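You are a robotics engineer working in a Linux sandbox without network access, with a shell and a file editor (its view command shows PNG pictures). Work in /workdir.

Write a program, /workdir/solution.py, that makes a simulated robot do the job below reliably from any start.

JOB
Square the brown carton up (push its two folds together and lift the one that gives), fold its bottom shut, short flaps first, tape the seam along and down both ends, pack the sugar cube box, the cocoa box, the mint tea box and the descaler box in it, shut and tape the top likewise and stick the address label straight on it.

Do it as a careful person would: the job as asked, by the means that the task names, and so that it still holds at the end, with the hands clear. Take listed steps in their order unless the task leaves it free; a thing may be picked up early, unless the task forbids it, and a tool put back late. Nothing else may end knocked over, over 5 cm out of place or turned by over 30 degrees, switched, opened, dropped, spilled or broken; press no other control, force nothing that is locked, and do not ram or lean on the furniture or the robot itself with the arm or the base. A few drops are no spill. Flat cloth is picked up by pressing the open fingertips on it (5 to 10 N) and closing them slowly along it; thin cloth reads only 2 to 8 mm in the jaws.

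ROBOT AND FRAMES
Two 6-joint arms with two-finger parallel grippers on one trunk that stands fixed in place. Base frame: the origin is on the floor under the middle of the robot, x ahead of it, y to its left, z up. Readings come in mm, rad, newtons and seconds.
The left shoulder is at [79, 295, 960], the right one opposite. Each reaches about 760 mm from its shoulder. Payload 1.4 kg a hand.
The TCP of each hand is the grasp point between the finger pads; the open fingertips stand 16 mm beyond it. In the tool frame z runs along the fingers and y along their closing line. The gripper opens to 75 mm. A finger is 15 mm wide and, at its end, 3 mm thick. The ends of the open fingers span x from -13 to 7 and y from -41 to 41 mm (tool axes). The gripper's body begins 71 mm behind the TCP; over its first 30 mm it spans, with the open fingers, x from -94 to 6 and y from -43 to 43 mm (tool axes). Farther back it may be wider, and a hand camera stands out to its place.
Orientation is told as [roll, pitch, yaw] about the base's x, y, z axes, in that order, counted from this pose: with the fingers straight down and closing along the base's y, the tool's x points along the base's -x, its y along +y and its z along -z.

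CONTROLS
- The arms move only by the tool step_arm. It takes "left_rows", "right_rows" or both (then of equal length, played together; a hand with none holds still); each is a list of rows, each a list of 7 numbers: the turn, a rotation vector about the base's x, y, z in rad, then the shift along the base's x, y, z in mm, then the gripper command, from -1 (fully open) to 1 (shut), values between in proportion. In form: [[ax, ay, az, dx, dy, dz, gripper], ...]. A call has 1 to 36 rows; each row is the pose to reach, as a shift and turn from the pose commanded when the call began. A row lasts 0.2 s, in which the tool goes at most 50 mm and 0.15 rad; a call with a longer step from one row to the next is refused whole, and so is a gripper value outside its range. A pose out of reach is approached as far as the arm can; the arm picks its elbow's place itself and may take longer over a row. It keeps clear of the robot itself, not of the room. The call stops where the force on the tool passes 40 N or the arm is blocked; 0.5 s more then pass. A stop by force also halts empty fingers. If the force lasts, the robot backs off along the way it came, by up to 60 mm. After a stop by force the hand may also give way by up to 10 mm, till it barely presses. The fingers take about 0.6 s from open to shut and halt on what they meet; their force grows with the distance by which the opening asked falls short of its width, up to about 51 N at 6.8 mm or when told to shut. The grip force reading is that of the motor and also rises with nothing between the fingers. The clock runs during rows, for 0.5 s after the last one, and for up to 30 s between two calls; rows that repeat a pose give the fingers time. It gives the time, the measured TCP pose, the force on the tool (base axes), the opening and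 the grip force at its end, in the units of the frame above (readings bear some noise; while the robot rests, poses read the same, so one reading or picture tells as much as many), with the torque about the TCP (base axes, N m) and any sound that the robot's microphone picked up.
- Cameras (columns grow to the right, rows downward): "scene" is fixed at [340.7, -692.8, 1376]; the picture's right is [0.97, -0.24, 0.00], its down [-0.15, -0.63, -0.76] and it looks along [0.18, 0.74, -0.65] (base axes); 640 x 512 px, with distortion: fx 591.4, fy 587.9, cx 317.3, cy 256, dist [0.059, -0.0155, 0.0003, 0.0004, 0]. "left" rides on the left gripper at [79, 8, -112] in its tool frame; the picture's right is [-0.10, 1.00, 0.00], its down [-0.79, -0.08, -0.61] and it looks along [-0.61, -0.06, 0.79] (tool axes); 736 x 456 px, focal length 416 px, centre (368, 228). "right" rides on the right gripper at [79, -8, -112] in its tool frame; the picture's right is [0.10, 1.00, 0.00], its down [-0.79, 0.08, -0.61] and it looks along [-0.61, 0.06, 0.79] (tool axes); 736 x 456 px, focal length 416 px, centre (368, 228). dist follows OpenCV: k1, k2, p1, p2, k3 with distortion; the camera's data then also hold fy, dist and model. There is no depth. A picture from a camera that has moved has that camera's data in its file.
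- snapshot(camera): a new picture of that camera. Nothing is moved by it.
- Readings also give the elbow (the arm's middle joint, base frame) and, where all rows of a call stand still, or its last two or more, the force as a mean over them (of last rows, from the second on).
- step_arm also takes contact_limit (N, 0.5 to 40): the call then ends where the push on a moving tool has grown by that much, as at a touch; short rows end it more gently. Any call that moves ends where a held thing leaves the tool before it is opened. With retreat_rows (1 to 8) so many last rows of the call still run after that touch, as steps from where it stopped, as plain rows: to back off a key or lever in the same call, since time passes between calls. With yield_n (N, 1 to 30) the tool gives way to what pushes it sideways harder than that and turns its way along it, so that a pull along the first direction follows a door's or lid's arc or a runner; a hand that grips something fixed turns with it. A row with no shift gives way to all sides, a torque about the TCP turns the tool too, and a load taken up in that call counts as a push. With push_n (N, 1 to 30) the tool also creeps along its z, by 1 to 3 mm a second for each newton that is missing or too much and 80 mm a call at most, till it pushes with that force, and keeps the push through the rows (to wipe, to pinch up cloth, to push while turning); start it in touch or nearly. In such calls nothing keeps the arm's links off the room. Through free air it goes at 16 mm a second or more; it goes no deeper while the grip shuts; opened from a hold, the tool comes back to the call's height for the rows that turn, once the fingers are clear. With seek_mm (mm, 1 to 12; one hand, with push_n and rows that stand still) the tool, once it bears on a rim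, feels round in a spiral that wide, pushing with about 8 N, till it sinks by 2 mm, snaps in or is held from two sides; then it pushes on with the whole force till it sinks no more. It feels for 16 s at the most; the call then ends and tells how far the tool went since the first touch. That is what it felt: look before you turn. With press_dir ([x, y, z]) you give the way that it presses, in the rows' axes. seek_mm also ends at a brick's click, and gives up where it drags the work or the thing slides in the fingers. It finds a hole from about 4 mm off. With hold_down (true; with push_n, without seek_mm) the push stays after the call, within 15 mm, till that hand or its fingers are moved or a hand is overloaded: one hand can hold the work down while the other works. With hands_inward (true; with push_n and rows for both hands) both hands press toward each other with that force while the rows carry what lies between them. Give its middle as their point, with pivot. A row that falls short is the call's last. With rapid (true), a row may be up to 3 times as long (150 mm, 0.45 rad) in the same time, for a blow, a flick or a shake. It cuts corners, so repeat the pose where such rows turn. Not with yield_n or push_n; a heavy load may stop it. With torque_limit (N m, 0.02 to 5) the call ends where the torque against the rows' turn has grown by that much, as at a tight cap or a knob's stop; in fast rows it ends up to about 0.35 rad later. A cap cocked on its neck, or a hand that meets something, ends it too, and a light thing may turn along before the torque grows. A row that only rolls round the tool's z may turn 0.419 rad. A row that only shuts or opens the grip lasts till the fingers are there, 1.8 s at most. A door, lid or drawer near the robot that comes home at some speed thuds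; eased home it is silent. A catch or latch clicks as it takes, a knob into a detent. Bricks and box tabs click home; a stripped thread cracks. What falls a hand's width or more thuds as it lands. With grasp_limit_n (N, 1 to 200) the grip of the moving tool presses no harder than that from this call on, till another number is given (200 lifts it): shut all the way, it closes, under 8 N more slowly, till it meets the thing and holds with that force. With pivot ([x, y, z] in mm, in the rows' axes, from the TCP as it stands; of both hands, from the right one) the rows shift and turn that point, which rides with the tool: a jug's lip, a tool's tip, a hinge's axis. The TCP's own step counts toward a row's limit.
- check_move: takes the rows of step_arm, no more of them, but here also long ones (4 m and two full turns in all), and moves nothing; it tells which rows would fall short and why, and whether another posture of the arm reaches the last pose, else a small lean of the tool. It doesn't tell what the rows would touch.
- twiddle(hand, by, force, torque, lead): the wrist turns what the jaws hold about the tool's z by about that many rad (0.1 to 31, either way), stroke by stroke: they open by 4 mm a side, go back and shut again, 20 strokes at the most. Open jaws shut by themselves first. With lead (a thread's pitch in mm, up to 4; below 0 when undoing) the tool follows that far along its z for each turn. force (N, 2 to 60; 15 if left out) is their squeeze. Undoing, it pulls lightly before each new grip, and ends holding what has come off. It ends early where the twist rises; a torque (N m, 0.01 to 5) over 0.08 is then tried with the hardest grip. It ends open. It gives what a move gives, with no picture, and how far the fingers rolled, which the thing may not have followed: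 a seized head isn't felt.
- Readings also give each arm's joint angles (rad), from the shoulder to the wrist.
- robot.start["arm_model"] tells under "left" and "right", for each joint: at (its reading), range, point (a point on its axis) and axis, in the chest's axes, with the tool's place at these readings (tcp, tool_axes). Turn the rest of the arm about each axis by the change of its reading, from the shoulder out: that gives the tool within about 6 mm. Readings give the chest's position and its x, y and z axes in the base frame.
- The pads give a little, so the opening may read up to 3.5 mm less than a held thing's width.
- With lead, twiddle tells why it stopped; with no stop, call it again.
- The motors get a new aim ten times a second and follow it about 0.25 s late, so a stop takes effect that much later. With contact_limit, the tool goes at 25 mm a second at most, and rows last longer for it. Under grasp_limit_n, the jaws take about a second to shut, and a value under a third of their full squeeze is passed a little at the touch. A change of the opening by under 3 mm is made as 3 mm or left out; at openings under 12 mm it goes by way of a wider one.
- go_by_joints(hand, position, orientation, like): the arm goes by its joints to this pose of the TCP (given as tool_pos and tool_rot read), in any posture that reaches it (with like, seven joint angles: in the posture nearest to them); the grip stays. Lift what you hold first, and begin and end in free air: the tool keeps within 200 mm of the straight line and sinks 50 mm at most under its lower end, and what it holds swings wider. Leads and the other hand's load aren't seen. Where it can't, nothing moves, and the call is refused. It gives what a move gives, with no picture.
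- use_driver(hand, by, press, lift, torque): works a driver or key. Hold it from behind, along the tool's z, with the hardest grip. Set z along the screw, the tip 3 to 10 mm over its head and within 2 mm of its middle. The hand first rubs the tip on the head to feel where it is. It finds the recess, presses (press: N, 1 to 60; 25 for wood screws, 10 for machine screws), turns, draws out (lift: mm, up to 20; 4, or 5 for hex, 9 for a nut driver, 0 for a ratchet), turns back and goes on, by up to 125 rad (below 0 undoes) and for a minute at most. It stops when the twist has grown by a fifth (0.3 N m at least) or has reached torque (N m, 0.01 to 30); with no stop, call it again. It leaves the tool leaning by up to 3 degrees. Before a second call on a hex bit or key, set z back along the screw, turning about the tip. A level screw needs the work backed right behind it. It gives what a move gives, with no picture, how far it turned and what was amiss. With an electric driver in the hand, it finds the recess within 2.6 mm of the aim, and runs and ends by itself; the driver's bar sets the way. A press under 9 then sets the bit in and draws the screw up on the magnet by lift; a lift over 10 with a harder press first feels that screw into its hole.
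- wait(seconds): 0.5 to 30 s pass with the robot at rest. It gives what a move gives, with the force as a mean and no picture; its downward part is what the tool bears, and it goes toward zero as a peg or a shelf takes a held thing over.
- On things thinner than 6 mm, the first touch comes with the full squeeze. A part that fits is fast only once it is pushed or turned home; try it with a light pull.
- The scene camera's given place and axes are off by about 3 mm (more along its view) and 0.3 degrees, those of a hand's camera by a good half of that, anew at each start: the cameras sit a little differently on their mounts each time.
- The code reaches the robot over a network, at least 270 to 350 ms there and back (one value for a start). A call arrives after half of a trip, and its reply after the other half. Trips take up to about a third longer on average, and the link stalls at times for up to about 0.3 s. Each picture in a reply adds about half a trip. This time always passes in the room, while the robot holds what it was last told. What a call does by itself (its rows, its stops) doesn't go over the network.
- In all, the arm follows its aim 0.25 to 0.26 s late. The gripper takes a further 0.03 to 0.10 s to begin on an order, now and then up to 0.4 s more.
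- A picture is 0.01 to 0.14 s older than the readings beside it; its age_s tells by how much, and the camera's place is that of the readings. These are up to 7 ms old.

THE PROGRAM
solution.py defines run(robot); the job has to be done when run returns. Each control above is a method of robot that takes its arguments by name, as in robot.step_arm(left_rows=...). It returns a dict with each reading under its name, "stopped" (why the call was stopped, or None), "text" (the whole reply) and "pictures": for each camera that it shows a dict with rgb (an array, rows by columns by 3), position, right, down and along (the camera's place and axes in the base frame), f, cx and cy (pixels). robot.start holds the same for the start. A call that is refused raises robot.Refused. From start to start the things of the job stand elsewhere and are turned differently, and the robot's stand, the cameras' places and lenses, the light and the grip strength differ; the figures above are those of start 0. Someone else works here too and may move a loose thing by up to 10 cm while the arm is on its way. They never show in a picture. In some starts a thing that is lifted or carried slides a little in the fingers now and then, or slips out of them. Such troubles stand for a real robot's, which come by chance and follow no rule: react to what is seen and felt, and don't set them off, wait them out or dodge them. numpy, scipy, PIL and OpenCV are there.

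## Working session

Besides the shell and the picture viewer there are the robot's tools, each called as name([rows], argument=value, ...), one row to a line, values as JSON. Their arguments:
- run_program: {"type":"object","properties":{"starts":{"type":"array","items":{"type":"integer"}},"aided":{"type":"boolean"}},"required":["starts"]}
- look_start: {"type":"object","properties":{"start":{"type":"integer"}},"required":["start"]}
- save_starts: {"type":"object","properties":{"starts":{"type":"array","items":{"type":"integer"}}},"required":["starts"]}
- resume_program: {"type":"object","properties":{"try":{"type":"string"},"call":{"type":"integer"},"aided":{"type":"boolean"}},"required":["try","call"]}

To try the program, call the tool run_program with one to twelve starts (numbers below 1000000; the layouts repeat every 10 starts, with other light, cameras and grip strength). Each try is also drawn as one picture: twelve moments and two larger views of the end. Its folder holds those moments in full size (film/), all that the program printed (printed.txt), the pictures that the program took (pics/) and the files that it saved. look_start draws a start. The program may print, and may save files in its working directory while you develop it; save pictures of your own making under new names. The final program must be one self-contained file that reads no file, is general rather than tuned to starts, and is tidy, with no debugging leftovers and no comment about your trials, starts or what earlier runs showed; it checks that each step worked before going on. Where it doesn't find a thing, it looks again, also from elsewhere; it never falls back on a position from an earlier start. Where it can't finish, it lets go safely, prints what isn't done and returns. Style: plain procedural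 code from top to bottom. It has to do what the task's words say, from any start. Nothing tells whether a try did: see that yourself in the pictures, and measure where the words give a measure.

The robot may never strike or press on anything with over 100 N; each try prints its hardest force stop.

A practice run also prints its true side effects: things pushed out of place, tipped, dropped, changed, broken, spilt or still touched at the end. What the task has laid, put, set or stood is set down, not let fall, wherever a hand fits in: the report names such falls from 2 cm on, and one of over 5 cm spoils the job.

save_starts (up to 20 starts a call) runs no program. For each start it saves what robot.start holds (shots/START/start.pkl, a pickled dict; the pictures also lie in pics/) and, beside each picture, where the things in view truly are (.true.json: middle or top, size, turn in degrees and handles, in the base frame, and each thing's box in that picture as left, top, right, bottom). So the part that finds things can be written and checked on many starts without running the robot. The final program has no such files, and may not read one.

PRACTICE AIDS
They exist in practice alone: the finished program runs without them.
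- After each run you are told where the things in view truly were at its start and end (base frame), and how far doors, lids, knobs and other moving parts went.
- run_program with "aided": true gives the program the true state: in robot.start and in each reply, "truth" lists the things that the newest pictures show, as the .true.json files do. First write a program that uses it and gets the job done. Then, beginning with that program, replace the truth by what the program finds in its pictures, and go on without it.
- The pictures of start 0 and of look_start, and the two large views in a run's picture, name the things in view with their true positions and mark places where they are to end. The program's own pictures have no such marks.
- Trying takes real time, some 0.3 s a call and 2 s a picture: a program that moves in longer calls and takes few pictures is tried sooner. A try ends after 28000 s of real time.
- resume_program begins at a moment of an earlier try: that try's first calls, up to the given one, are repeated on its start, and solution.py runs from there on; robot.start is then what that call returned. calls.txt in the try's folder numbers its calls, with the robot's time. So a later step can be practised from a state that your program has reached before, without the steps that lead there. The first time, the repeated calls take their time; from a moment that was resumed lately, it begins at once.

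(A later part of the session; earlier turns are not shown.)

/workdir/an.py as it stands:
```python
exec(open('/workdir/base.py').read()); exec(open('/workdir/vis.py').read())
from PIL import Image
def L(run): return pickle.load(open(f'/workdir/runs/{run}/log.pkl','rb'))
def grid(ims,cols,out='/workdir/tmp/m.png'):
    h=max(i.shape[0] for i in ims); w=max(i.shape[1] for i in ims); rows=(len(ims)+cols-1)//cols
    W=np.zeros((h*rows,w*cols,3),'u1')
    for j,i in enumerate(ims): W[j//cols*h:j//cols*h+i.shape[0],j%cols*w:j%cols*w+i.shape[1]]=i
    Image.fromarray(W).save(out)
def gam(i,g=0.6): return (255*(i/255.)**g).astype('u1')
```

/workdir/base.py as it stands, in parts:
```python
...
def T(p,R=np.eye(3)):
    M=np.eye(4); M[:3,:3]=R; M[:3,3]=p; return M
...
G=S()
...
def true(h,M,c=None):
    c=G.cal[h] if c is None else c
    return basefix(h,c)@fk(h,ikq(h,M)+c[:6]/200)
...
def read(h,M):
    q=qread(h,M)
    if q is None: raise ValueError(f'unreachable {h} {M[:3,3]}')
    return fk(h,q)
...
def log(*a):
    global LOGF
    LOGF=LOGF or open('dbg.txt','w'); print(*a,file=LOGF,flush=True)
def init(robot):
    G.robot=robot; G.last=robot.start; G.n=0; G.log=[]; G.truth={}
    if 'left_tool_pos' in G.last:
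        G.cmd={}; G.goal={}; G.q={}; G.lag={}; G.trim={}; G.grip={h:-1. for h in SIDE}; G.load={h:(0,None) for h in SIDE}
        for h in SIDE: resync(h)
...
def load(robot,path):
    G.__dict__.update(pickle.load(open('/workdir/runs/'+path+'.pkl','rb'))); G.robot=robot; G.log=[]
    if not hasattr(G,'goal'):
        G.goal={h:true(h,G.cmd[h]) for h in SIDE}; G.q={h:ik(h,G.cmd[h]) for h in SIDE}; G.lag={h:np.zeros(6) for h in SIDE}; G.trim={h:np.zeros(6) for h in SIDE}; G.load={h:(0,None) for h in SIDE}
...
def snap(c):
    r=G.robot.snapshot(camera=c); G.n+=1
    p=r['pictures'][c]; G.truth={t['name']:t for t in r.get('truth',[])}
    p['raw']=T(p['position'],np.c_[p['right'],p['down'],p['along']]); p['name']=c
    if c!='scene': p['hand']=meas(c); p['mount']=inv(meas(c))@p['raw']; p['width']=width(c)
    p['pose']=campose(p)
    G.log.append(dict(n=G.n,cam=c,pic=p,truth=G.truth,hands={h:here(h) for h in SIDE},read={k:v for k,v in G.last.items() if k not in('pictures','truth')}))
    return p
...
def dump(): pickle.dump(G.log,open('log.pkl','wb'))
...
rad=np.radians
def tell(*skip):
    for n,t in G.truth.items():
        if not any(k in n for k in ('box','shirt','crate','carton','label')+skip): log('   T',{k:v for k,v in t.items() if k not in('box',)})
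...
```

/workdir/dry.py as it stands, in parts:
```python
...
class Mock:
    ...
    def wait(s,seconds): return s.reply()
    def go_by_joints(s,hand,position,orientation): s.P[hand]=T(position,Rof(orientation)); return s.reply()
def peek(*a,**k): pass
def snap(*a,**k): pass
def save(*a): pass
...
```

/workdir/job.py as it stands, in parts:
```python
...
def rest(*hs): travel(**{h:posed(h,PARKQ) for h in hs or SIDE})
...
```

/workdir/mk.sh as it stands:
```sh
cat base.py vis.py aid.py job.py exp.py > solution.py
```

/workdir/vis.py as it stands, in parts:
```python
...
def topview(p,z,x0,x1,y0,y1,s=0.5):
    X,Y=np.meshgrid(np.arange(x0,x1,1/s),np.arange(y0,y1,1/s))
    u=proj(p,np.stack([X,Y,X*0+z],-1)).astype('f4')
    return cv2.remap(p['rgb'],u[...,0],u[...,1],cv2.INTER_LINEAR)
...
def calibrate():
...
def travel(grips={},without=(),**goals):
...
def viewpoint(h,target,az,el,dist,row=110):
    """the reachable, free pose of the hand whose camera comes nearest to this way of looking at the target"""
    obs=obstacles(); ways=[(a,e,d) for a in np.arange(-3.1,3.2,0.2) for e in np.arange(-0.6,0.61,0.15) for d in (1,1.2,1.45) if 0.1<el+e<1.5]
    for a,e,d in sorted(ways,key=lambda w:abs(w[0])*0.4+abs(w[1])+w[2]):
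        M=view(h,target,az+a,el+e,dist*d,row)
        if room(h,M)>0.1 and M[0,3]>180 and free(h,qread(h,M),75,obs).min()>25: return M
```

View /workdir/start0/pics/000_scene.png

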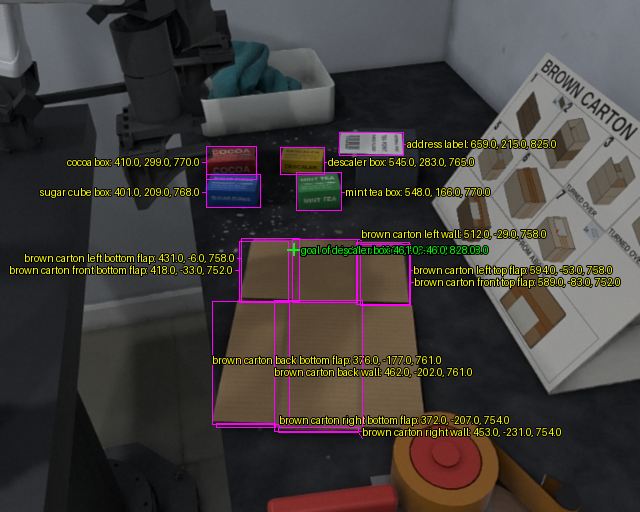

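```bash
cd /workdir && ls shots/0 shots/0/pics; python3 -c "
import json,glob
for f in sorted(glob.glob('shots/0/pics/*scene*.true.json')):
    d=json.load(open(f))
    for t in (d if isinstance(d,list) else d.get('things',d)): print(t)
" | cut -c1-330; ls runs/079_start2
```

```text
shots/0:
pics
start.pkl

shots/0/pics:
000_left.json
000_left.png
000_left.true.json
000_right.json
000_right.png
000_right.true.json
000_scene.json
000_scene.png
000_scene.true.json
{'name': 'brown carton', 'centre': [504.0, -58.0, 752.0], 'size': [210.0, 101.0, 4.0], 'yaw': -106.0, 'tilt': 0, 'foot_top_z': [750.0, 753.0]}
{'name': 'sugar cube box', 'centre': [401.0, 209.0, 768.0], 'size': [88.0, 52.0, 36.0], 'yaw': -18.0, 'tilt': 0, 'foot_top_z': [750.0, 786.0], 'box': [206, 174, 260, 207]}
{'name': 'brown carton inside', 'top': [461.0, -46.0, 828.0], 'size': [198.0, 138.0], 'yaw': -106.0}
{'name': 'cocoa box', 'centre': [410.0, 299.0, 770.0], 'size': [90.0, 50.0, 40.0], 'yaw': -9.0, 'tilt': 0, 'foot_top_z': [750.0, 790.0], 'box': [206, 146, 256, 179]}
{'name': 'mint tea box', 'centre': [548.0, 166.0, 770.0], 'size': [75.0, 54.0, 40.0], 'yaw': -7.0, 'tilt': 0, 'foot_top_z': [750.0, 790.0], 'box': [296, 172, 341, 210]}
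{'name': 'descaler box', 'centre': [545.0, 283.0, 765.0], 'size': [80.0, 46.0, 30.0], 'yaw': -19.0, 'tilt': 0, 'foot_top_z': [750.0, 780.0], 'box': [280, 147, 324, 174]}
{'name': 'address label', 'centre': [659.0, 215.0, 825.0], 'size': [76.0, 114.0, 0.0], 'yaw': -108.0, 'tilt': 0, 'foot_top_z': [824.0, 826.0], 'box': [339, 132, 403, 155]}
{'name': 'brown carton front bottom flap', 'centre': [418.0, -33.0, 752.0], 'handles': [[399.0, 8.0, 752.0]], 'moves': 'turns', 'axis': [0.28, 0.96, 0.0], 'pivot': [455.0, -44.0, 752.0], 'now': 0.0, 'shut_open': [90.0, 0.0], 'box': [239, 241, 288, 302]}
{'name': 'brown carton left bottom flap', 'centre': [431.0, -6.0, 758.0], 'handles': [[395.0, -20.0, 759.0]], 'moves': 'turns', 'axis': [-0.28, -0.96, 0.03], 'pivot': [467.0, -16.0, 758.0], 'now': 0.0, 'shut_open': [90.0, 0.0], 'box': [241, 238, 299, 301]}
{'name': 'brown carton back bottom flap', 'centre': [376.0, -177.0, 761.0], 'handles': [[338.0, -202.0, 761.0]], 'moves': 'turns', 'axis': [-0.28, -0.96, 0.0], 'pivot': [413.0, -188.0, 761.0], 'now': 0.0, 'shut_open': [90.0, 0.0], 'box': [212, 301, 289, 424]}
{'name': 'brown carton right bottom flap', 'centre': [372.0, -207.0, 754.0], 'handles': [[350.0, -176.0, 754.0]], 'moves': 'turns', 'axis': [0.28, 0.96, -0.03], 'pivot': [408.0, -218.0, 754.0], 'now': -0.0, 'shut_open': [90.0, 0.0], 'box': [216, 423, 275, 427]}
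{'name': 'brown carton left wall', 'centre': [512.0, -29.0, 758.0], 'moves': 'turns', 'axis': [-0.96, 0.28, 0.0], 'pivot': [491.0, -101.0, 759.0], 'now': 2.0, 'shut_open': [90.0, 0.0], 'box': [292, 239, 357, 302]}
{'name': 'brown carton back wall', 'centre': [462.0, -202.0, 761.0], 'moves': 'turns', 'axis': [-0.96, 0.28, 0.0], 'pivot': [432.0, -303.0, 759.0], 'now': 178.0, 'shut_open': [90.0, 0.0], 'box': [274, 300, 362, 431]}
{'name': 'brown carton right wall', 'centre': [453.0, -231.0, 754.0], 'moves': 'turns', 'axis': [-0.96, 0.28, 0.0], 'pivot': [474.0, -159.0, 753.0], 'now': 2.0, 'shut_open': [90.0, 0.0], 'box': [278, 427, 358, 432]}
{'name': 'brown carton left top flap', 'centre': [594.0, -53.0, 758.0], 'handles': [[622.0, -62.0, 758.0]], 'moves': 'turns', 'axis': [0.28, 0.96, -0.03], 'pivot': [557.0, -43.0, 758.0], 'now': 0.0, 'shut_open': [90.0, 0.0], 'box': [356, 242, 409, 304]}
{'name': 'brown carton front top flap', 'centre': [589.0, -83.0, 752.0], 'handles': [[618.0, -92.0, 752.0]], 'moves': 'turns', 'axis': [-0.28, -0.96, 0.0], 'pivot': [552.0, -73.0, 752.0], 'now': 0.0, 'shut_open': [90.0, 0.0], 'box': [360, 244, 410, 305]}
calls.txt
dbg.txt
film
film.png
pics
printed.txt
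solution.py
st_free.pkl
st_laid.pkl
```

```bash
cd /workdir && cat > t.py <<'EOF'
exec(open('an.py').read())
ims=[]
for k in range(10):
    s=pickle.load(open(f'shots/{k}/start.pkl','rb')); p=s['pictures']['scene']; p['name']='scene'; p['pose']=T(p['position'],np.c_[p['right'],p['down'],p['along']])
    v=gam(topview(p,750,150,900,-650,500,0.35),0.5).copy()
    for x in (200,300,400,500,600,700): cv2.line(v,(int((x-150)*.35),0),(int((x-150)*.35),8),(255,255,0),1)
    cv2.line(v,(int(150*.35),0),(int(150*.35),500),(0,255,255),1)
    cv2.line(v,(0,int(650*.35)),(10,int(650*.35)),(0,255,255),1)
    v=np.ascontiguousarray(v[::-1]); cv2.putText(v,str(k),(5,20),0,0.6,(255,255,0),2); ims.append(v)
grid(ims,5)
EOF
python3 t.py
```

```text
(no output)
```

View /workdir/tmp/m.png

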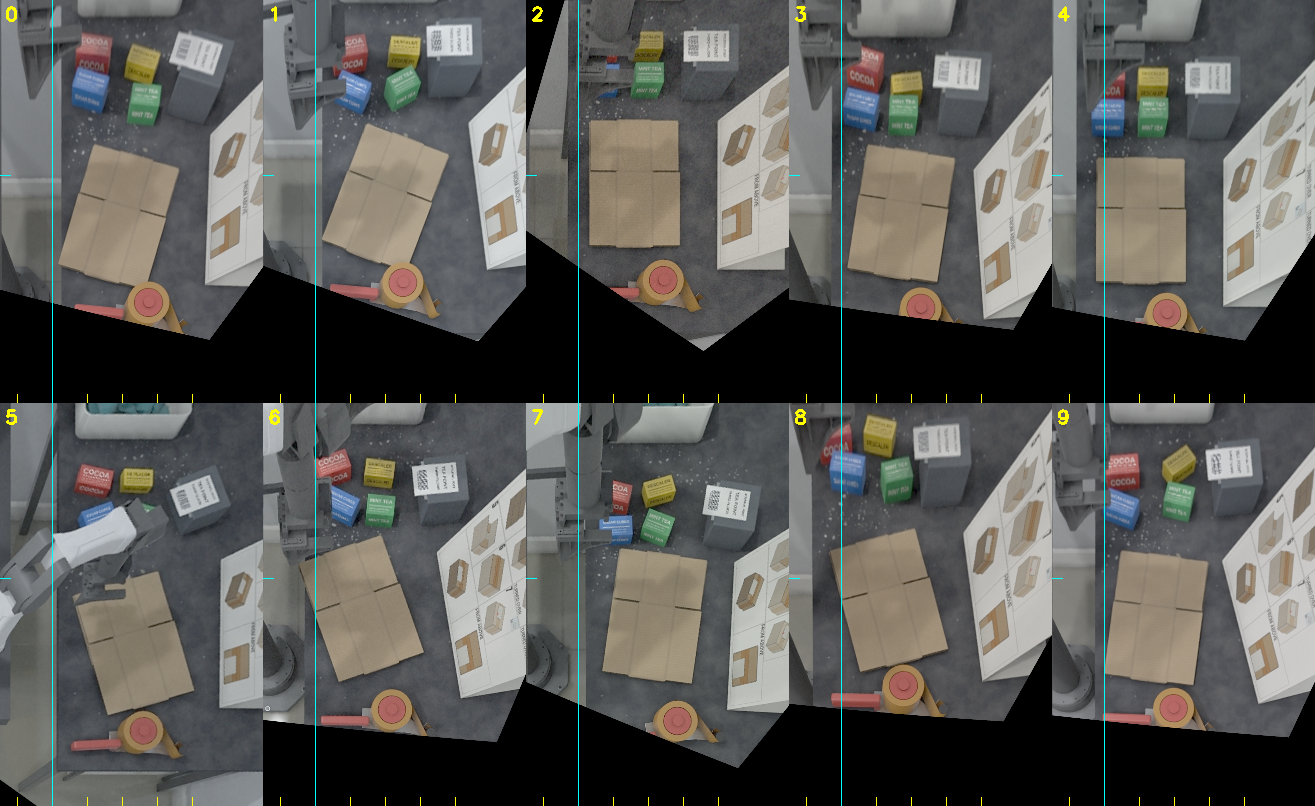

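```bash
cd /workdir && python3 -c "
import json,glob
for k in range(10):
    seen={}
    for f in sorted(glob.glob(f'shots/{k}/pics/*.true.json')):
        d=json.load(open(f))
        for t in (d if isinstance(d,list) else d.get('things',d)):
            if not ('box' in t['name'] or 'flap' in t['name'] or 'wall' in t['name'] or 'inside' in t['name'] or t['name']=='brown carton' or 'address' in t['name']): seen[t['name']]=t
    print(k,[(n,t.get('centre'),t.get('size') if k<2 else '',t.get('yaw')) for n,t in seen.items()])
" | sed 's/\.0//g' | cut -c1-600; cat runs/079_start2/printed.txt | tail -5; grep -h " T {" runs/06*/dbg.txt | sort | uniq -c | sort -rn | head -3 | cut -c1-300; python3 - <<'EOF'
import pickle
import numpy as np
np.set_printoptions(precision=1,suppress=True)
s=pickle.load(open('/workdir/runs/079_start2/st_free.pkl','rb'))
print(s.keys()); print({k:(v[0][:3,3],v[1]) for k,v in s['things'].items()})
EOF
```

```text
0 []
1 [('label feeder', [672, 283, 787], [120, 118, 75], -89)]
2 []
3 [('label feeder', [625, 172, 787], '', -95), ('teal t-shirt', [437, 493, 799], '', None)]
4 []
5 [('teal t-shirt', [488, 492, 799], '', None), ('kit crate', [510, 501, 792], '', 0)]
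6 []
7 []
8 []
9 [('teal t-shirt', [438, 542, 799], '', None)]
SAVED laid call 622
SAVED free call 640
dict_keys(['cal', 'scene', 'things', 'bulk', 'last', 'n', 'truth', 'cmd', 'grip', 'TC', 'goal', 'q', 'lag', 'trim', 'load', 'carton', 'gunhome', 'GP', 'gunside'])
{'label feeder': (array([640., 269., 787.]), array([120., 118.,  75.])), 'kit crate': (array([460., 601., 792.]), array([290., 220.,  85.])), 'red tape gun': (array([ 467., -345.,  779.]), array([307., 125.,  58.]))}
```

```bash
cd /workdir && cat > exp.py <<'EOF'
def run(robot):
    init(robot); calibrate(); G.carton=(G.TC,rad(2.2),np.zeros(8)); snap('scene'); save('cal')
    for h,looks in (('right',(([470,-400,780],0,1.25,380),([450,-400,780],-0.5,1.1,280),([700,-100,800],0.3,0.7,400))),('left',(([450,240,780],0,1.25,380),([400,200,780],0,1.1,250),([620,220,825],0,1.0,280)))):
        for tg,az,el,d in looks:
            M=viewpoint(h,tg,az,el,d,130)
            if M is None or M[2,3]<880: log('no view',h,tg); continue
            travel(**{h:M}); snap(h); log(h,M[:3,3]); tell()
        rest(h)
    dump()
EOF
sh mk.sh
```

```text
(no output)
```

run_program(starts=[10,11,12,13,14,15,16,17,18,19], aided=true)

```text
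start 10: the program ran to its end; ended at 124 s after 69 calls; force stops 0; side effects: none; picture: runs/080_start10/film.png
truly, at the start (base frame, mm): sugar cube box middle [401.0, 209.0, 768.0], turned -18.0 degrees; brown carton inside top [461.0, -46.0, 828.0], turned -106.0 degrees; cocoa box middle [409.0, 299.0, 770.0], turned -9.0 degrees; mint tea box middle [548.0, 166.0, 770.0], turned -7.0 degrees; descaler box middle [545.0, 283.0, 765.0], turned -19.0 degrees; address label middle [659.0, 215.0, 825.0], turned -108.0 degrees; brown carton back bottom flap middle [376.0, -177.0, 761.0], turned to 0.0 degrees (shut 90.0, open 0.0); brown carton front bottom flap middle [419.0, -33.0, 752.0], turned to 0.0 degrees (shut 90.0, open 0.0); brown carton left bottom flap middle [431.0, -5.0, 758.0], turned to 0.0 degrees (shut 90.0, open 0.0); brown carton right bottom flap middle [372.0, -207.0, 754.0], turned to -0.0 degrees (shut 90.0, open 0.0); brown carton back wall middle [462.0, -202.0, 761.0], turned to 178.0 degrees (shut 90.0, open 0.0); brown carton left wall middle [512.0, -29.0, 758.0], turned to 2.0 degrees (shut 90.0, open 0.0); brown carton right wall middle [453.0, -231.0, 754.0], turned to 2.0 degrees (shut 90.0, open 0.0); brown carton back top flap middle [547.0, -227.0, 761.0], turned to 0.0 degrees (shut 90.0, open 0.0); brown carton front top flap middle [589.0, -83.0, 752.0], turned to 0.0 degrees (shut 90.0, open 0.0); brown carton left top flap middle [594.0, -53.0, 758.0], turned to 0.0 degrees (shut 90.0, open 0.0)
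truly, at the end (base frame, mm): brown carton middle [504.0, -58.0, 752.0], turned -106.0 degrees; sugar cube box middle [401.0, 209.0, 768.0], turned -18.0 degrees; brown carton inside top [461.0, -46.0, 828.0], turned -106.0 degrees; cocoa box middle [409.0, 299.0, 770.0], turned -9.0 degrees; mint tea box middle [548.0, 166.0, 770.0], turned -7.0 degrees; descaler box middle [545.0, 283.0, 765.0], turned -19.0 degrees; address label middle [659.0, 215.0, 825.0], turned -108.0 degrees; teal t-shirt middle [487.0, 543.0, 799.0], its own corners (two of the hem, then the upper outer ends) [[495.0, 450.0, 758.0], [469.0, 553.0, 757.0], [611.0, 462.0, 767.0], [428.0, 475.0, 756.0]], the middle of its top edge [519.0, 651.0, 759.0], 12% lying open; kit crate middle [510.0, 551.0, 792.0], turned 0.0 degrees; red tape gun middle [511.0, -401.0, 779.0], turned -6.0 degrees; brown carton right bottom flap middle [372.0, -207.0, 754.0], turned to -0.0 degrees (shut 90.0, open 0.0); brown carton right wall middle [453.0, -231.0, 754.0], turned to 2.0 degrees (shut 90.0, open 0.0); brown carton back bottom flap middle [376.0, -177.0, 761.0], turned to 0.0 degrees (shut 90.0, open 0.0)
truly, parts that move: brown carton back bottom flap turns from 90 (shut) to 0 (open) degrees: 0 at the start, 0 to 0 on the way, 0 at the end; brown carton front bottom flap turns from 90 (shut) to 0 (open) degrees: 0 at the start, 0 to 0 on the way, 0 at the end; brown carton left bottom flap turns from 90 (shut) to 0 (open) degrees: 0 at the start, 0 to 0 on the way, 0 at the end; brown carton right bottom flap turns from 90 (shut) to 0 (open) degrees: -0 at the start, -0 to -0 on the way, -0 at the end; brown carton back wall turns from 90 (shut) to 0 (open) degrees: 178 at the start, 178 to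 178 on the way, 178 at the end; brown carton left wall turns from 90 (shut) to 0 (open) degrees: 2 at the start, 2 to 2 on the way, 2 at the end; brown carton right wall turns from 90 (shut) to 0 (open) degrees: 2 at the start, 2 to 2 on the way, 2 at the end; brown carton back top flap turns from 90 (shut) to 0 (open) degrees: 0 at the start, 0 to 0 on the way, 0 at the end
SAVED cal call 55

start 11: the program crashed; ended at 7 s after 3 calls; force stops 0; side effects: none; picture: runs/080_start11/film.png
truly, at the start (base frame, mm): brown carton middle [526.0, 3.0, 752.0], turned -111.0 degrees; sugar cube box middle [404.0, 217.0, 768.0], turned -25.0 degrees; brown carton inside top [485.0, 19.0, 828.0], turned -111.0 degrees; cocoa box middle [395.0, 318.0, 770.0], turned 11.0 degrees; mint tea box middle [541.0, 225.0, 770.0], turned 28.0 degrees; descaler box middle [549.0, 333.0, 765.0], turned -4.0 degrees; address label middle [646.0, 282.0, 825.0], turned -89.0 degrees; brown carton back bottom flap middle [390.0, -106.0, 761.0], turned to 0.0 degrees (shut 90.0, open 0.0); brown carton right bottom flap middle [383.0, -135.0, 754.0], turned to -0.0 degrees (shut 90.0, open 0.0); brown carton front bottom flap middle [443.0, 34.0, 752.0], turned to 0.0 degrees (shut 90.0, open 0.0); brown carton left bottom flap middle [458.0, 61.0, 758.0], turned to 0.0 degrees (shut 90.0, open 0.0); brown carton back wall middle [473.0, -137.0, 761.0], turned to 178.0 degrees (shut 90.0, open 0.0); brown carton right wall middle [463.0, -166.0, 754.0], turned to 2.0 degrees (shut 90.0, open 0.0); teal t-shirt middle [488.0, 592.0, 799.0], its own corners (two of the hem, then the upper outer ends) [[495.0, 500.0, 758.0], [470.0, 603.0, 757.0], [612.0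, 512.0, 767.0], [428.0, 525.0, 756.0]], the middle of its top edge [519.0, 701.0, 759.0], 12% lying open; brown carton left wall middle [537.0, 31.0, 758.0], turned to 2.0 degrees (shut 90.0, open 0.0); kit crate middle [510.0, 601.0, 792.0], turned 0.0 degrees
truly, at the end (base frame, mm): brown carton middle [526.0, 3.0, 752.0], turned -111.0 degrees; sugar cube box middle [404.0, 217.0, 768.0], turned -25.0 degrees; brown carton inside top [485.0, 19.0, 828.0], turned -111.0 degrees; cocoa box middle [395.0, 318.0, 770.0], turned 11.0 degrees; mint tea box middle [541.0, 225.0, 770.0], turned 28.0 degrees; descaler box middle [549.0, 333.0, 765.0], turned -4.0 degrees; address label middle [646.0, 282.0, 825.0], turned -89.0 degrees; brown carton right bottom flap middle [383.0, -135.0, 754.0], turned to -0.0 degrees (shut 90.0, open 0.0); brown carton back bottom flap middle [390.0, -106.0, 761.0], turned to 0.0 degrees (shut 90.0, open 0.0); brown carton right wall middle [463.0, -166.0, 754.0], turned to 2.0 degrees (shut 90.0, open 0.0); brown carton back wall middle [473.0, -137.0, 761.0], turned to 178.0 degrees (shut 90.0, open 0.0); brown carton right top flap middle [542.0, -196.0, 754.0], turned to -0.0 degrees (shut 90.0, open 0.0); red tape gun middle [496.0, -333.0, 779.0], turned -5.0 degrees; brown carton back top flap middle [556.0, -169.0, 761.0], turned to 0.0 degrees (shut 90.0, open 0.0); teal t-shirt middle [488.0, 592.0, 799.0], its own corners (two of the hem, then the upper outer ends) [[495.0, 500.0, 758.0], [470.0, 603.0, 757.0], [612.0, 512.0, 767.0], [428.0, 525.0, 756.0]], the middle of its top edge [519.0, 701.0, 759.0], 12% lying open; brown carton front bottom flap middle [443.0, 34.0, 752.0], turned to 0.0 degrees (shut 90.0, open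 0.0)
truly, parts that move: brown carton back bottom flap turns from 90 (shut) to 0 (open) degrees: 0 at the start, 0 to 0 on the way, 0 at the end; brown carton right bottom flap turns from 90 (shut) to 0 (open) degrees: -0 at the start, -0 to -0 on the way, -0 at the end; brown carton front bottom flap turns from 90 (shut) to 0 (open) degrees: 0 at the start, 0 to 0 on the way, 0 at the end; brown carton left bottom flap turns from 90 (shut) to 0 (open) degrees: 0 at the start, 0 to 0 on the way, 0 at the end; brown carton back wall turns from 90 (shut) to 0 (open) degrees: 178 at the start, 178 to 178 on the way, 178 at the end; brown carton right wall turns from 90 (shut) to 0 (open) degrees: 2 at the start, 2 to 2 on the way, 2 at the end; brown carton left wall turns from 90 (shut) to 0 (open) degrees: 2 at the start, 2 to 2 on the way, 2 at the end; brown carton right top flap turns from 90 (shut) to 0 (open) degrees: -0 at the start, -0 to -0 on the way, -0 at the end
Traceback (most recent call last):
  File "solution.py", line 768, in run
    init(robot); calibrate(); G.carton=(G.TC,rad(2.2),np.zeros(8)); snap('scene'); save('cal')
                 ~~~~~~~~~^^
  File "solution.py", line 382, in calibrate
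    for k,q in enumerate(calib_views(h,TC,HOMEQ,12)):
                         ~~~~~~~~~~~^^^^^^^^^^^^^^^
  File "solution.py", line 355, in calib_views
    i=max(range(len(cand)),key=lambda i:np.linalg.slogdet(H+cand[i][1])[1]); q,Hi=cand.pop(i); H=H+Hi; pick.append(q)
ValueError: max() iterable argument is empty

start 12: the program ran to its end; ended at 119 s after 61 calls; force stops 0; side effects: none; picture: runs/080_start12/film.png
truly, at the start (base frame, mm): brown carton middle [455.0, 44.0, 752.0], turned -90.0 degrees; sugar cube box middle [360.0, 244.0, 768.0], turned 0.0 degrees; brown carton inside top [410.0, 44.0, 828.0], turned -90.0 degrees; cocoa box middle [360.0, 344.0, 770.0], turned 0.0 degrees; mint tea box middle [485.0, 244.0, 770.0], turned 0.0 degrees; descaler box middle [485.0, 344.0, 765.0], turned 0.0 degrees; address label middle [614.0, 269.0, 825.0], turned -90.0 degrees; brown carton front bottom flap middle [366.0, 44.0, 752.0], turned to 0.0 degrees (shut 90.0, open 0.0); brown carton left bottom flap middle [370.0, 74.0, 758.0], turned to 0.0 degrees (shut 90.0, open 0.0); brown carton back bottom flap middle [366.0, -106.0, 761.0], turned to 0.0 degrees (shut 90.0, open 0.0); brown carton right bottom flap middle [370.0, -136.0, 754.0], turned to -0.0 degrees (shut 90.0, open 0.0); brown carton left wall middle [455.0, 74.0, 758.0], turned to 2.0 degrees (shut 90.0, open 0.0); brown carton back wall middle [455.0, -106.0, 761.0], turned to 178.0 degrees (shut 90.0, open 0.0); brown carton right wall middle [455.0, -136.0, 754.0], turned to 2.0 degrees (shut 90.0, open 0.0); brown carton left top flap middle [540.0, 74.0, 758.0], turned to 0.0 degrees (shut 90.0, open 0.0); brown carton front top flap middle [544.0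, 44.0, 752.0], turned to 0.0 degrees (shut 90.0, open 0.0)
truly, at the end (base frame, mm): sugar cube box middle [360.0, 244.0, 768.0], turned 0.0 degrees; brown carton inside top [410.0, 44.0, 828.0], turned -90.0 degrees; cocoa box middle [360.0, 344.0, 770.0], turned 0.0 degrees; mint tea box middle [485.0, 244.0, 770.0], turned 0.0 degrees; descaler box middle [485.0, 344.0, 765.0], turned 0.0 degrees; address label middle [614.0, 269.0, 825.0], turned -90.0 degrees; teal t-shirt middle [438.0, 592.0, 799.0], its own corners (two of the hem, then the upper outer ends) [[445.0, 500.0, 758.0], [420.0, 603.0, 757.0], [562.0, 512.0, 767.0], [378.0, 525.0, 756.0]], the middle of its top edge [469.0, 701.0, 759.0], 12% lying open; kit crate middle [460.0, 601.0, 792.0], turned 0.0 degrees; red tape gun middle [479.0, -331.0, 779.0], turned 0.0 degrees
truly, parts that move: brown carton front bottom flap turns from 90 (shut) to 0 (open) degrees: 0 at the start, 0 to 0 on the way, 0 at the end; brown carton left bottom flap turns from 90 (shut) to 0 (open) degrees: 0 at the start, 0 to 0 on the way, 0 at the end; brown carton back bottom flap turns from 90 (shut) to 0 (open) degrees: 0 at the start, 0 to 0 on the way, 0 at the end; brown carton right bottom flap turns from 90 (shut) to 0 (open) degrees: -0 at the start, -0 to -0 on the way, -0 at the end; brown carton left wall turns from 90 (shut) to 0 (open) degrees: 2 at the start, 2 to 2 on the way, 2 at the end; brown carton back wall turns from 90 (shut) to 0 (open) degrees: 178 at the start, 178 to 178 on the way, 178 at the end; brown carton right wall turns from 90 (shut) to 0 (open) degrees: 2 at the start, 2 to 2 on the way, 2 at the end; brown carton left top flap turns from 90 (shut) to 0 (open) degrees: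 0 at the start, 0 to 0 on the way, 0 at the end
SAVED cal call 47

start 13: the program crashed; ended at 58 s after 28 calls; force stops 0; side effects: none; picture: runs/080_start13/film.png
truly, at the start (base frame, mm): brown carton middle [481.0, -40.0, 752.0], turned -99.0 degrees; sugar cube box middle [356.0, 161.0, 768.0], turned -14.0 degrees; brown carton inside top [437.0, -33.0, 828.0], turned -99.0 degrees; cocoa box middle [366.0, 269.0, 770.0], turned -18.0 degrees; mint tea box middle [470.0, 143.0, 770.0], turned -1.0 degrees; descaler box middle [480.0, 221.0, 765.0], turned 7.0 degrees; address label middle [599.0, 174.0, 825.0], turned -95.0 degrees; brown carton front bottom flap middle [393.0, -27.0, 752.0], turned to 0.0 degrees (shut 90.0, open 0.0); brown carton back bottom flap middle [370.0, -175.0, 761.0], turned to 0.0 degrees (shut 90.0, open 0.0); brown carton left bottom flap middle [401.0, 3.0, 758.0], turned to 0.0 degrees (shut 90.0, open 0.0); brown carton right bottom flap middle [370.0, -205.0, 754.0], turned to -0.0 degrees (shut 90.0, open 0.0); brown carton back wall middle [458.0, -188.0, 761.0], turned to 178.0 degrees (shut 90.0, open 0.0); brown carton left wall middle [485.0, -10.0, 758.0], turned to 2.0 degrees (shut 90.0, open 0.0); brown carton right wall middle [454.0, -218.0, 754.0], turned to 2.0 degrees (shut 90.0, open 0.0); brown carton left top flap middle [569.0, -23.0, 758.0], turned to 0.0 degrees (shut 90.0, open 0.0); brown carton front top flap middle [569.0, -53.0, 752.0], turned to 0.0 degrees (shut 90.0, open 0.0)
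truly, at the end (base frame, mm): brown carton middle [481.0, -40.0, 752.0], turned -99.0 degrees; sugar cube box middle [356.0, 161.0, 768.0], turned -14.0 degrees; brown carton inside top [437.0, -33.0, 828.0], turned -99.0 degrees; cocoa box middle [366.0, 269.0, 770.0], turned -18.0 degrees; mint tea box middle [470.0, 143.0, 770.0], turned -1.0 degrees; descaler box middle [480.0, 221.0, 765.0], turned 7.0 degrees; address label middle [599.0, 174.0, 825.0], turned -95.0 degrees; brown carton left bottom flap middle [401.0, 3.0, 758.0], turned to 0.0 degrees (shut 90.0, open 0.0); label feeder middle [625.0, 171.0, 787.0], turned -95.0 degrees; brown carton left wall middle [485.0, -10.0, 758.0], turned to 2.0 degrees (shut 90.0, open 0.0); brown carton front bottom flap middle [393.0, -27.0, 752.0], turned to 0.0 degrees (shut 90.0, open 0.0); red tape gun middle [479.0, -419.0, 779.0], turned 5.0 degrees; teal t-shirt middle [438.0, 492.0, 799.0], its own corners (two of the hem, then the upper outer ends) [[445.0, 400.0, 758.0], [420.0, 503.0, 757.0], [561.0, 412.0, 767.0], [378.0, 425.0, 756.0]], the middle of its top edge [469.0, 601.0, 759.0], 12% lying open; brown carton left top flap middle [569.0, -23.0, 758.0], turned to 0.0 degrees (shut 90.0, open 0.0); kit crate middle [460.0, 501.0, 792.0], turned 0.0 degrees; brown carton front top flap middle [569.0, -53.0, 752.0], turned to 0.0 degrees (shut 90.0, open 0.0)
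truly, parts that move: brown carton front bottom flap turns from 90 (shut) to 0 (open) degrees: 0 at the start, 0 to 0 on the way, 0 at the end; brown carton back bottom flap turns from 90 (shut) to 0 (open) degrees: 0 at the start, 0 to 0 on the way, 0 at the end; brown carton left bottom flap turns from 90 (shut) to 0 (open) degrees: 0 at the start, 0 to 0 on the way, 0 at the end; brown carton right bottom flap turns from 90 (shut) to 0 (open) degrees: -0 at the start, -0 to -0 on the way, -0 at the end; brown carton back wall turns from 90 (shut) to 0 (open) degrees: 178 at the start, 178 to 178 on the way, 178 at the end; brown carton left wall turns from 90 (shut) to 0 (open) degrees: 2 at the start, 2 to 2 on the way, 2 at the end; brown carton right wall turns from 90 (shut) to 0 (open) degrees: 2 at the start, 2 to 2 on the way, 2 at the end; brown carton left top flap turns from 90 (shut) to 0 (open) degrees: 0 at the start, 0 to 0 on the way, 0 at the end
Traceback (most recent call last):
  File "solution.py", line 768, in run
    init(robot); calibrate(); G.carton=(G.TC,rad(2.2),np.zeros(8)); snap('scene'); save('cal')
                 ~~~~~~~~~^^
  File "solution.py", line 382, in calibrate
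    for k,q in enumerate(calib_views(h,TC,HOMEQ,12)):
                         ~~~~~~~~~~~^^^^^^^^^^^^^^^
  File "solution.py", line 355, in calib_views
    i=max(range(len(cand)),key=lambda i:np.linalg.slogdet(H+cand[i][1])[1]); q,Hi=cand.pop(i); H=H+Hi; pick.append(q)
ValueError: max() iterable argument is empty

start 14: the program crashed; ended at 7 s after 3 calls; force stops 0; side effects: none; picture: runs/080_start14/film.png
truly, at the start (base frame, mm): brown carton middle [405.0, -56.0, 752.0], turned -90.0 degrees; sugar cube box middle [310.0, 144.0, 768.0], turned 0.0 degrees; brown carton inside top [360.0, -56.0, 828.0], turned -90.0 degrees; cocoa box middle [310.0, 244.0, 770.0], turned 0.0 degrees; mint tea box middle [435.0, 144.0, 770.0], turned 0.0 degrees; descaler box middle [435.0, 244.0, 765.0], turned 0.0 degrees; address label middle [564.0, 169.0, 825.0], turned -90.0 degrees; brown carton front bottom flap middle [316.0, -56.0, 752.0], turned to 0.0 degrees (shut 90.0, open 0.0); brown carton left bottom flap middle [320.0, -26.0, 758.0], turned to 0.0 degrees (shut 90.0, open 0.0); brown carton left wall middle [405.0, -26.0, 758.0], turned to 2.0 degrees (shut 90.0, open 0.0); brown carton back bottom flap middle [316.0, -206.0, 761.0], turned to 0.0 degrees (shut 90.0, open 0.0); brown carton back wall middle [405.0, -206.0, 761.0], turned to 178.0 degrees (shut 90.0, open 0.0); brown carton right bottom flap middle [320.0, -236.0, 754.0], turned to -0.0 degrees (shut 90.0, open 0.0); brown carton right wall middle [405.0, -236.0, 754.0], turned to 2.0 degrees (shut 90.0, open 0.0); brown carton left top flap middle [490.0, -26.0, 758.0], turned to 0.0 degrees (shut 90.0, open 0.0); brown carton front top flap middle [494.0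, -56.0, 752.0], turned to 0.0 degrees (shut 90.0, open 0.0)
truly, at the end (base frame, mm): brown carton middle [405.0, -56.0, 752.0], turned -90.0 degrees; sugar cube box middle [310.0, 144.0, 768.0], turned 0.0 degrees; brown carton inside top [360.0, -56.0, 828.0], turned -90.0 degrees; cocoa box middle [310.0, 244.0, 770.0], turned 0.0 degrees; mint tea box middle [435.0, 144.0, 770.0], turned 0.0 degrees; descaler box middle [435.0, 244.0, 765.0], turned 0.0 degrees; address label middle [564.0, 169.0, 825.0], turned -90.0 degrees; brown carton back wall middle [405.0, -206.0, 761.0], turned to 178.0 degrees (shut 90.0, open 0.0); brown carton back bottom flap middle [316.0, -206.0, 761.0], turned to 0.0 degrees (shut 90.0, open 0.0); brown carton right wall middle [405.0, -236.0, 754.0], turned to 2.0 degrees (shut 90.0, open 0.0); teal t-shirt middle [388.0, 492.0, 799.0], its own corners (two of the hem, then the upper outer ends) [[395.0, 400.0, 758.0], [370.0, 503.0, 757.0], [511.0, 412.0, 767.0], [328.0, 425.0, 756.0]], the middle of its top edge [419.0, 601.0, 759.0], 12% lying open; brown carton right bottom flap middle [320.0, -236.0, 754.0], turned to -0.0 degrees (shut 90.0, open 0.0); brown carton back top flap middle [494.0, -206.0, 761.0], turned to 0.0 degrees (shut 90.0, open 0.0); brown carton right top flap middle [490.0, -236.0, 754.0], turned to -0.0 degrees (shut 90.0, open 0.0); kit crate middle [410.0, 501.0, 792.0], turned 0.0 degrees; brown carton front bottom flap middle [316.0, -56.0, 752.0], turned to 0.0 degrees (shut 90.0, open 0.0)
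truly, parts that move: brown carton front bottom flap turns from 90 (shut) to 0 (open) degrees: 0 at the start, 0 to 0 on the way, 0 at the end; brown carton left bottom flap turns from 90 (shut) to 0 (open) degrees: 0 at the start, 0 to 0 on the way, 0 at the end; brown carton left wall turns from 90 (shut) to 0 (open) degrees: 2 at the start, 2 to 2 on the way, 2 at the end; brown carton back bottom flap turns from 90 (shut) to 0 (open) degrees: 0 at the start, 0 to 0 on the way, 0 at the end; brown carton back wall turns from 90 (shut) to 0 (open) degrees: 178 at the start, 178 to 178 on the way, 178 at the end; brown carton right bottom flap turns from 90 (shut) to 0 (open) degrees: -0 at the start, -0 to -0 on the way, -0 at the end; brown carton right wall turns from 90 (shut) to 0 (open) degrees: 2 at the start, 2 to 2 on the way, 2 at the end; brown carton left top flap turns from 90 (shut) to 0 (open) degrees: 0 at the start, 0 to 0 on the way, 0 at the end
Traceback (most recent call last):
  File "solution.py", line 768, in run
    init(robot); calibrate(); G.carton=(G.TC,rad(2.2),np.zeros(8)); snap('scene'); save('cal')
                 ~~~~~~~~~^^
  File "solution.py", line 382, in calibrate
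    for k,q in enumerate(calib_views(h,TC,HOMEQ,12)):
                         ~~~~~~~~~~~^^^^^^^^^^^^^^^
  File "solution.py", line 355, in calib_views
    i=max(range(len(cand)),key=lambda i:np.linalg.slogdet(H+cand[i][1])[1]); q,Hi=cand.pop(i); H=H+Hi; pick.append(q)
ValueError: max() iterable argument is empty

start 15: the program crashed; ended at 7 s after 3 calls; force stops 0; side effects: none; picture: runs/080_start15/film.png
truly, at the start (base frame, mm): brown carton middle [508.0, -119.0, 752.0], turned -74.0 degrees; sugar cube box middle [424.0, 153.0, 768.0], turned 20.0 degrees; brown carton inside top [465.0, -131.0, 828.0], turned -74.0 degrees; cocoa box middle [412.0, 259.0, 770.0], turned -13.0 degrees; mint tea box middle [537.0, 156.0, 770.0], turned -15.0 degrees; descaler box middle [534.0, 264.0, 765.0], turned -2.0 degrees; address label middle [668.0, 182.0, 825.0], turned -69.0 degrees; brown carton left bottom flap middle [418.0, -113.0, 758.0], turned to 0.0 degrees (shut 90.0, open 0.0); brown carton front bottom flap middle [423.0, -143.0, 752.0], turned to 0.0 degrees (shut 90.0, open 0.0); brown carton left wall middle [500.0, -90.0, 758.0], turned to 2.0 degrees (shut 90.0, open 0.0); brown carton back bottom flap middle [464.0, -287.0, 761.0], turned to 0.0 degrees (shut 90.0, open 0.0); brown carton right bottom flap middle [477.0, -315.0, 754.0], turned to -0.0 degrees (shut 90.0, open 0.0); brown carton left top flap middle [582.0, -66.0, 758.0], turned to 0.0 degrees (shut 90.0, open 0.0); brown carton back wall middle [550.0, -263.0, 761.0], turned to 178.0 degrees (shut 90.0, open 0.0); brown carton front top flap middle [594.0, -94.0, 752.0], turned to 0.0 degrees (shut 90.0, open 0.0); brown carton right wall middle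 [558.0, -292.0, 754.0], turned to 2.0 degrees (shut 90.0, open 0.0)
truly, at the end (base frame, mm): brown carton middle [508.0, -119.0, 752.0], turned -74.0 degrees; sugar cube box middle [424.0, 153.0, 768.0], turned 20.0 degrees; brown carton inside top [465.0, -131.0, 828.0], turned -74.0 degrees; cocoa box middle [412.0, 259.0, 770.0], turned -13.0 degrees; mint tea box middle [537.0, 156.0, 770.0], turned -15.0 degrees; descaler box middle [534.0, 264.0, 765.0], turned -2.0 degrees; address label middle [668.0, 182.0, 825.0], turned -69.0 degrees; brown carton front bottom flap middle [423.0, -143.0, 752.0], turned to 0.0 degrees (shut 90.0, open 0.0); brown carton left bottom flap middle [418.0, -113.0, 758.0], turned to 0.0 degrees (shut 90.0, open 0.0); brown carton back bottom flap middle [464.0, -287.0, 761.0], turned to 0.0 degrees (shut 90.0, open 0.0); brown carton right bottom flap middle [477.0, -315.0, 754.0], turned to -0.0 degrees (shut 90.0, open 0.0); brown carton left wall middle [500.0, -90.0, 758.0], turned to 2.0 degrees (shut 90.0, open 0.0); brown carton back wall middle [550.0, -263.0, 761.0], turned to 178.0 degrees (shut 90.0, open 0.0); brown carton right wall middle [558.0, -292.0, 754.0], turned to 2.0 degrees (shut 90.0, open 0.0); teal t-shirt middle [488.0, 492.0, 799.0], its own corners (two of the hem, then the upper outer ends) [[495.0, 400.0, 758.0], [470.0, 503.0, 757.0], [611.0, 412.0, 767.0], [428.0, 425.0, 756.0]], the middle of its top edge [519.0, 601.0, 759.0], 12% lying open; brown carton left top flap middle [582.0, -66.0, 758.0], turned to 0.0 degrees (shut 90.0, open 0.0)
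truly, parts that move: brown carton left bottom flap turns from 90 (shut) to 0 (open) degrees: 0 at the start, 0 to 0 on the way, 0 at the end; brown carton front bottom flap turns from 90 (shut) to 0 (open) degrees: 0 at the start, 0 to 0 on the way, 0 at the end; brown carton left wall turns from 90 (shut) to 0 (open) degrees: 2 at the start, 2 to 2 on the way, 2 at the end; brown carton back bottom flap turns from 90 (shut) to 0 (open) degrees: 0 at the start, 0 to 0 on the way, 0 at the end; brown carton right bottom flap turns from 90 (shut) to 0 (open) degrees: -0 at the start, -0 to -0 on the way, -0 at the end; brown carton left top flap turns from 90 (shut) to 0 (open) degrees: 0 at the start, 0 to 0 on the way, 0 at the end; brown carton back wall turns from 90 (shut) to 0 (open) degrees: 178 at the start, 178 to 178 on the way, 178 at the end; brown carton front top flap turns from 90 (shut) to 0 (open) degrees: 0 at the start, 0 to 0 on the way, 0 at the end
Traceback (most recent call last):
  File "solution.py", line 768, in run
    init(robot); calibrate(); G.carton=(G.TC,rad(2.2),np.zeros(8)); snap('scene'); save('cal')
                 ~~~~~~~~~^^
  File "solution.py", line 382, in calibrate
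    for k,q in enumerate(calib_views(h,TC,HOMEQ,12)):
                         ~~~~~~~~~~~^^^^^^^^^^^^^^^
  File "solution.py", line 355, in calib_views
    i=max(range(len(cand)),key=lambda i:np.linalg.slogdet(H+cand[i][1])[1]); q,Hi=cand.pop(i); H=H+Hi; pick.append(q)
ValueError: max() iterable argument is empty

start 16: the program crashed; ended at 8 s after 3 calls; force stops 0; side effects: none; picture: runs/080_start16/film.png
truly, at the start (base frame, mm): brown carton middle [404.0, -16.0, 752.0], turned -71.0 degrees; sugar cube box middle [374.0, 192.0, 768.0], turned -26.0 degrees; brown carton inside top [362.0, -31.0, 828.0], turned -71.0 degrees; cocoa box middle [349.0, 292.0, 770.0], turned 20.0 degrees; mint tea box middle [481.0, 179.0, 770.0], turned -5.0 degrees; descaler box middle [480.0, 288.0, 765.0], turned -7.0 degrees; address label middle [618.0, 214.0, 825.0], turned -84.0 degrees; brown carton left bottom flap middle [314.0, -16.0, 758.0], turned to 0.0 degrees (shut 90.0, open 0.0); brown carton front bottom flap middle [320.0, -46.0, 752.0], turned to 0.0 degrees (shut 90.0, open 0.0); brown carton left wall middle [394.0, 12.0, 758.0], turned to 2.0 degrees (shut 90.0, open 0.0); brown carton back bottom flap middle [370.0, -187.0, 761.0], turned to 0.0 degrees (shut 90.0, open 0.0); brown carton right bottom flap middle [384.0, -214.0, 754.0], turned to -0.0 degrees (shut 90.0, open 0.0); brown carton back wall middle [454.0, -157.0, 761.0], turned to 178.0 degrees (shut 90.0, open 0.0); brown carton left top flap middle [474.0, 41.0, 758.0], turned to 0.0 degrees (shut 90.0, open 0.0); brown carton front top flap middle [488.0, 14.0, 752.0], turned to 0.0 degrees (shut 90.0, open 0.0); brown carton right wall middle [464.0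, -186.0, 754.0], turned to 2.0 degrees (shut 90.0, open 0.0)
truly, at the end (base frame, mm): brown carton middle [404.0, -16.0, 752.0], turned -71.0 degrees; sugar cube box middle [374.0, 192.0, 768.0], turned -26.0 degrees; brown carton inside top [362.0, -31.0, 828.0], turned -71.0 degrees; cocoa box middle [349.0, 292.0, 770.0], turned 20.0 degrees; mint tea box middle [481.0, 179.0, 770.0], turned -5.0 degrees; descaler box middle [480.0, 288.0, 765.0], turned -7.0 degrees; address label middle [618.0, 214.0, 825.0], turned -84.0 degrees; brown carton back bottom flap middle [370.0, -187.0, 761.0], turned to 0.0 degrees (shut 90.0, open 0.0); brown carton right bottom flap middle [384.0, -214.0, 754.0], turned to -0.0 degrees (shut 90.0, open 0.0); brown carton back wall middle [454.0, -157.0, 761.0], turned to 178.0 degrees (shut 90.0, open 0.0); brown carton right wall middle [464.0, -186.0, 754.0], turned to 2.0 degrees (shut 90.0, open 0.0); teal t-shirt middle [437.0, 543.0, 799.0], its own corners (two of the hem, then the upper outer ends) [[445.0, 450.0, 758.0], [419.0, 553.0, 757.0], [561.0, 462.0, 767.0], [378.0, 475.0, 756.0]], the middle of its top edge [469.0, 651.0, 759.0], 12% lying open; brown carton back top flap middle [538.0, -128.0, 761.0], turned to 0.0 degrees (shut 90.0, open 0.0); brown carton right top flap middle [544.0, -157.0, 754.0], turned to -0.0 degrees (shut 90.0, open 0.0); brown carton front bottom flap middle [320.0, -46.0, 752.0], turned to 0.0 degrees (shut 90.0, open 0.0); brown carton left bottom flap middle [314.0, -16.0, 758.0], turned to 0.0 degrees (shut 90.0, open 0.0)
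truly, parts that move: brown carton left bottom flap turns from 90 (shut) to 0 (open) degrees: 0 at the start, 0 to 0 on the way, 0 at the end; brown carton front bottom flap turns from 90 (shut) to 0 (open) degrees: 0 at the start, 0 to 0 on the way, 0 at the end; brown carton left wall turns from 90 (shut) to 0 (open) degrees: 2 at the start, 2 to 2 on the way, 2 at the end; brown carton back bottom flap turns from 90 (shut) to 0 (open) degrees: 0 at the start, 0 to 0 on the way, 0 at the end; brown carton right bottom flap turns from 90 (shut) to 0 (open) degrees: -0 at the start, -0 to -0 on the way, -0 at the end; brown carton back wall turns from 90 (shut) to 0 (open) degrees: 178 at the start, 178 to 178 on the way, 178 at the end; brown carton left top flap turns from 90 (shut) to 0 (open) degrees: 0 at the start, 0 to 0 on the way, 0 at the end; brown carton front top flap turns from 90 (shut) to 0 (open) degrees: 0 at the start, 0 to 0 on the way, 0 at the end
Traceback (most recent call last):
  File "solution.py", line 768, in run
    init(robot); calibrate(); G.carton=(G.TC,rad(2.2),np.zeros(8)); snap('scene'); save('cal')
                 ~~~~~~~~~^^
  File "solution.py", line 382, in calibrate
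    for k,q in enumerate(calib_views(h,TC,HOMEQ,12)):
                         ~~~~~~~~~~~^^^^^^^^^^^^^^^
  File "solution.py", line 355, in calib_views
    i=max(range(len(cand)),key=lambda i:np.linalg.slogdet(H+cand[i][1])[1]); q,Hi=cand.pop(i); H=H+Hi; pick.append(q)
ValueError: max() iterable argument is empty

start 17: the program crashed; ended at 52 s after 30 calls; force stops 0; side effects: none; picture: runs/080_start17/film.png
truly, at the start (base frame, mm): sugar cube box middle [405.0, 127.0, 768.0], turned 2.0 degrees; brown carton inside top [484.0, -27.0, 828.0], turned -98.0 degrees; cocoa box middle [400.0, 220.0, 770.0], turned -14.0 degrees; mint tea box middle [521.0, 132.0, 770.0], turned -21.0 degrees; descaler box middle [527.0, 240.0, 765.0], turned 16.0 degrees; address label middle [688.0, 152.0, 825.0], turned -100.0 degrees; brown carton back bottom flap middle [419.0, -169.0, 761.0], turned to 0.0 degrees (shut 90.0, open 0.0); brown carton right bottom flap middle [418.0, -199.0, 754.0], turned to -0.0 degrees (shut 90.0, open 0.0); brown carton front bottom flap middle [440.0, -20.0, 752.0], turned to 0.0 degrees (shut 90.0, open 0.0); brown carton left bottom flap middle [448.0, 9.0, 758.0], turned to 0.0 degrees (shut 90.0, open 0.0); brown carton back wall middle [506.0, -181.0, 761.0], turned to 178.0 degrees (shut 90.0, open 0.0); brown carton right wall middle [502.0, -211.0, 754.0], turned to 2.0 degrees (shut 90.0, open 0.0); brown carton left wall middle [532.0, -3.0, 758.0], turned to 2.0 degrees (shut 90.0, open 0.0); teal t-shirt middle [488.0, 492.0, 799.0], its own corners (two of the hem, then the upper outer ends) [[495.0, 400.0, 758.0], [470.0, 503.0, 757.0], [611.0, 412.0, 767.0], [428.0, 425.0, 756.0]], the middle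 of its top edge [519.0, 601.0, 759.0], 12% lying open; brown carton back top flap middle [594.0, -194.0, 761.0], turned to 0.0 degrees (shut 90.0, open 0.0); brown carton right top flap middle [586.0, -223.0, 754.0], turned to -0.0 degrees (shut 90.0, open 0.0)
truly, at the end (base frame, mm): sugar cube box middle [405.0, 127.0, 768.0], turned 2.0 degrees; brown carton inside top [484.0, -27.0, 828.0], turned -98.0 degrees; cocoa box middle [400.0, 220.0, 770.0], turned -14.0 degrees; mint tea box middle [521.0, 132.0, 770.0], turned -21.0 degrees; descaler box middle [527.0, 240.0, 765.0], turned 16.0 degrees; address label middle [688.0, 152.0, 825.0], turned -100.0 degrees; brown carton left bottom flap middle [448.0, 9.0, 758.0], turned to 0.0 degrees (shut 90.0, open 0.0); brown carton front bottom flap middle [440.0, -20.0, 752.0], turned to 0.0 degrees (shut 90.0, open 0.0); brown carton left wall middle [532.0, -3.0, 758.0], turned to 2.0 degrees (shut 90.0, open 0.0); teal t-shirt middle [488.0, 492.0, 799.0], its own corners (two of the hem, then the upper outer ends) [[495.0, 400.0, 758.0], [470.0, 503.0, 757.0], [611.0, 412.0, 767.0], [428.0, 425.0, 756.0]], the middle of its top edge [519.0, 601.0, 759.0], 12% lying open; red tape gun middle [529.0, -428.0, 779.0], turned 9.0 degrees; kit crate middle [510.0, 501.0, 792.0], turned 0.0 degrees; brown carton left top flap middle [616.0, -15.0, 758.0], turned to 0.0 degrees (shut 90.0, open 0.0); label feeder middle [714.0, 148.0, 787.0], turned -100.0 degrees; brown carton front top flap middle [616.0, -46.0, 752.0], turned to 0.0 degrees (shut 90.0, open 0.0); brown carton right bottom flap middle [418.0, -199.0, 754.0], turned to -0.0 degrees (shut 90.0, open 0.0)
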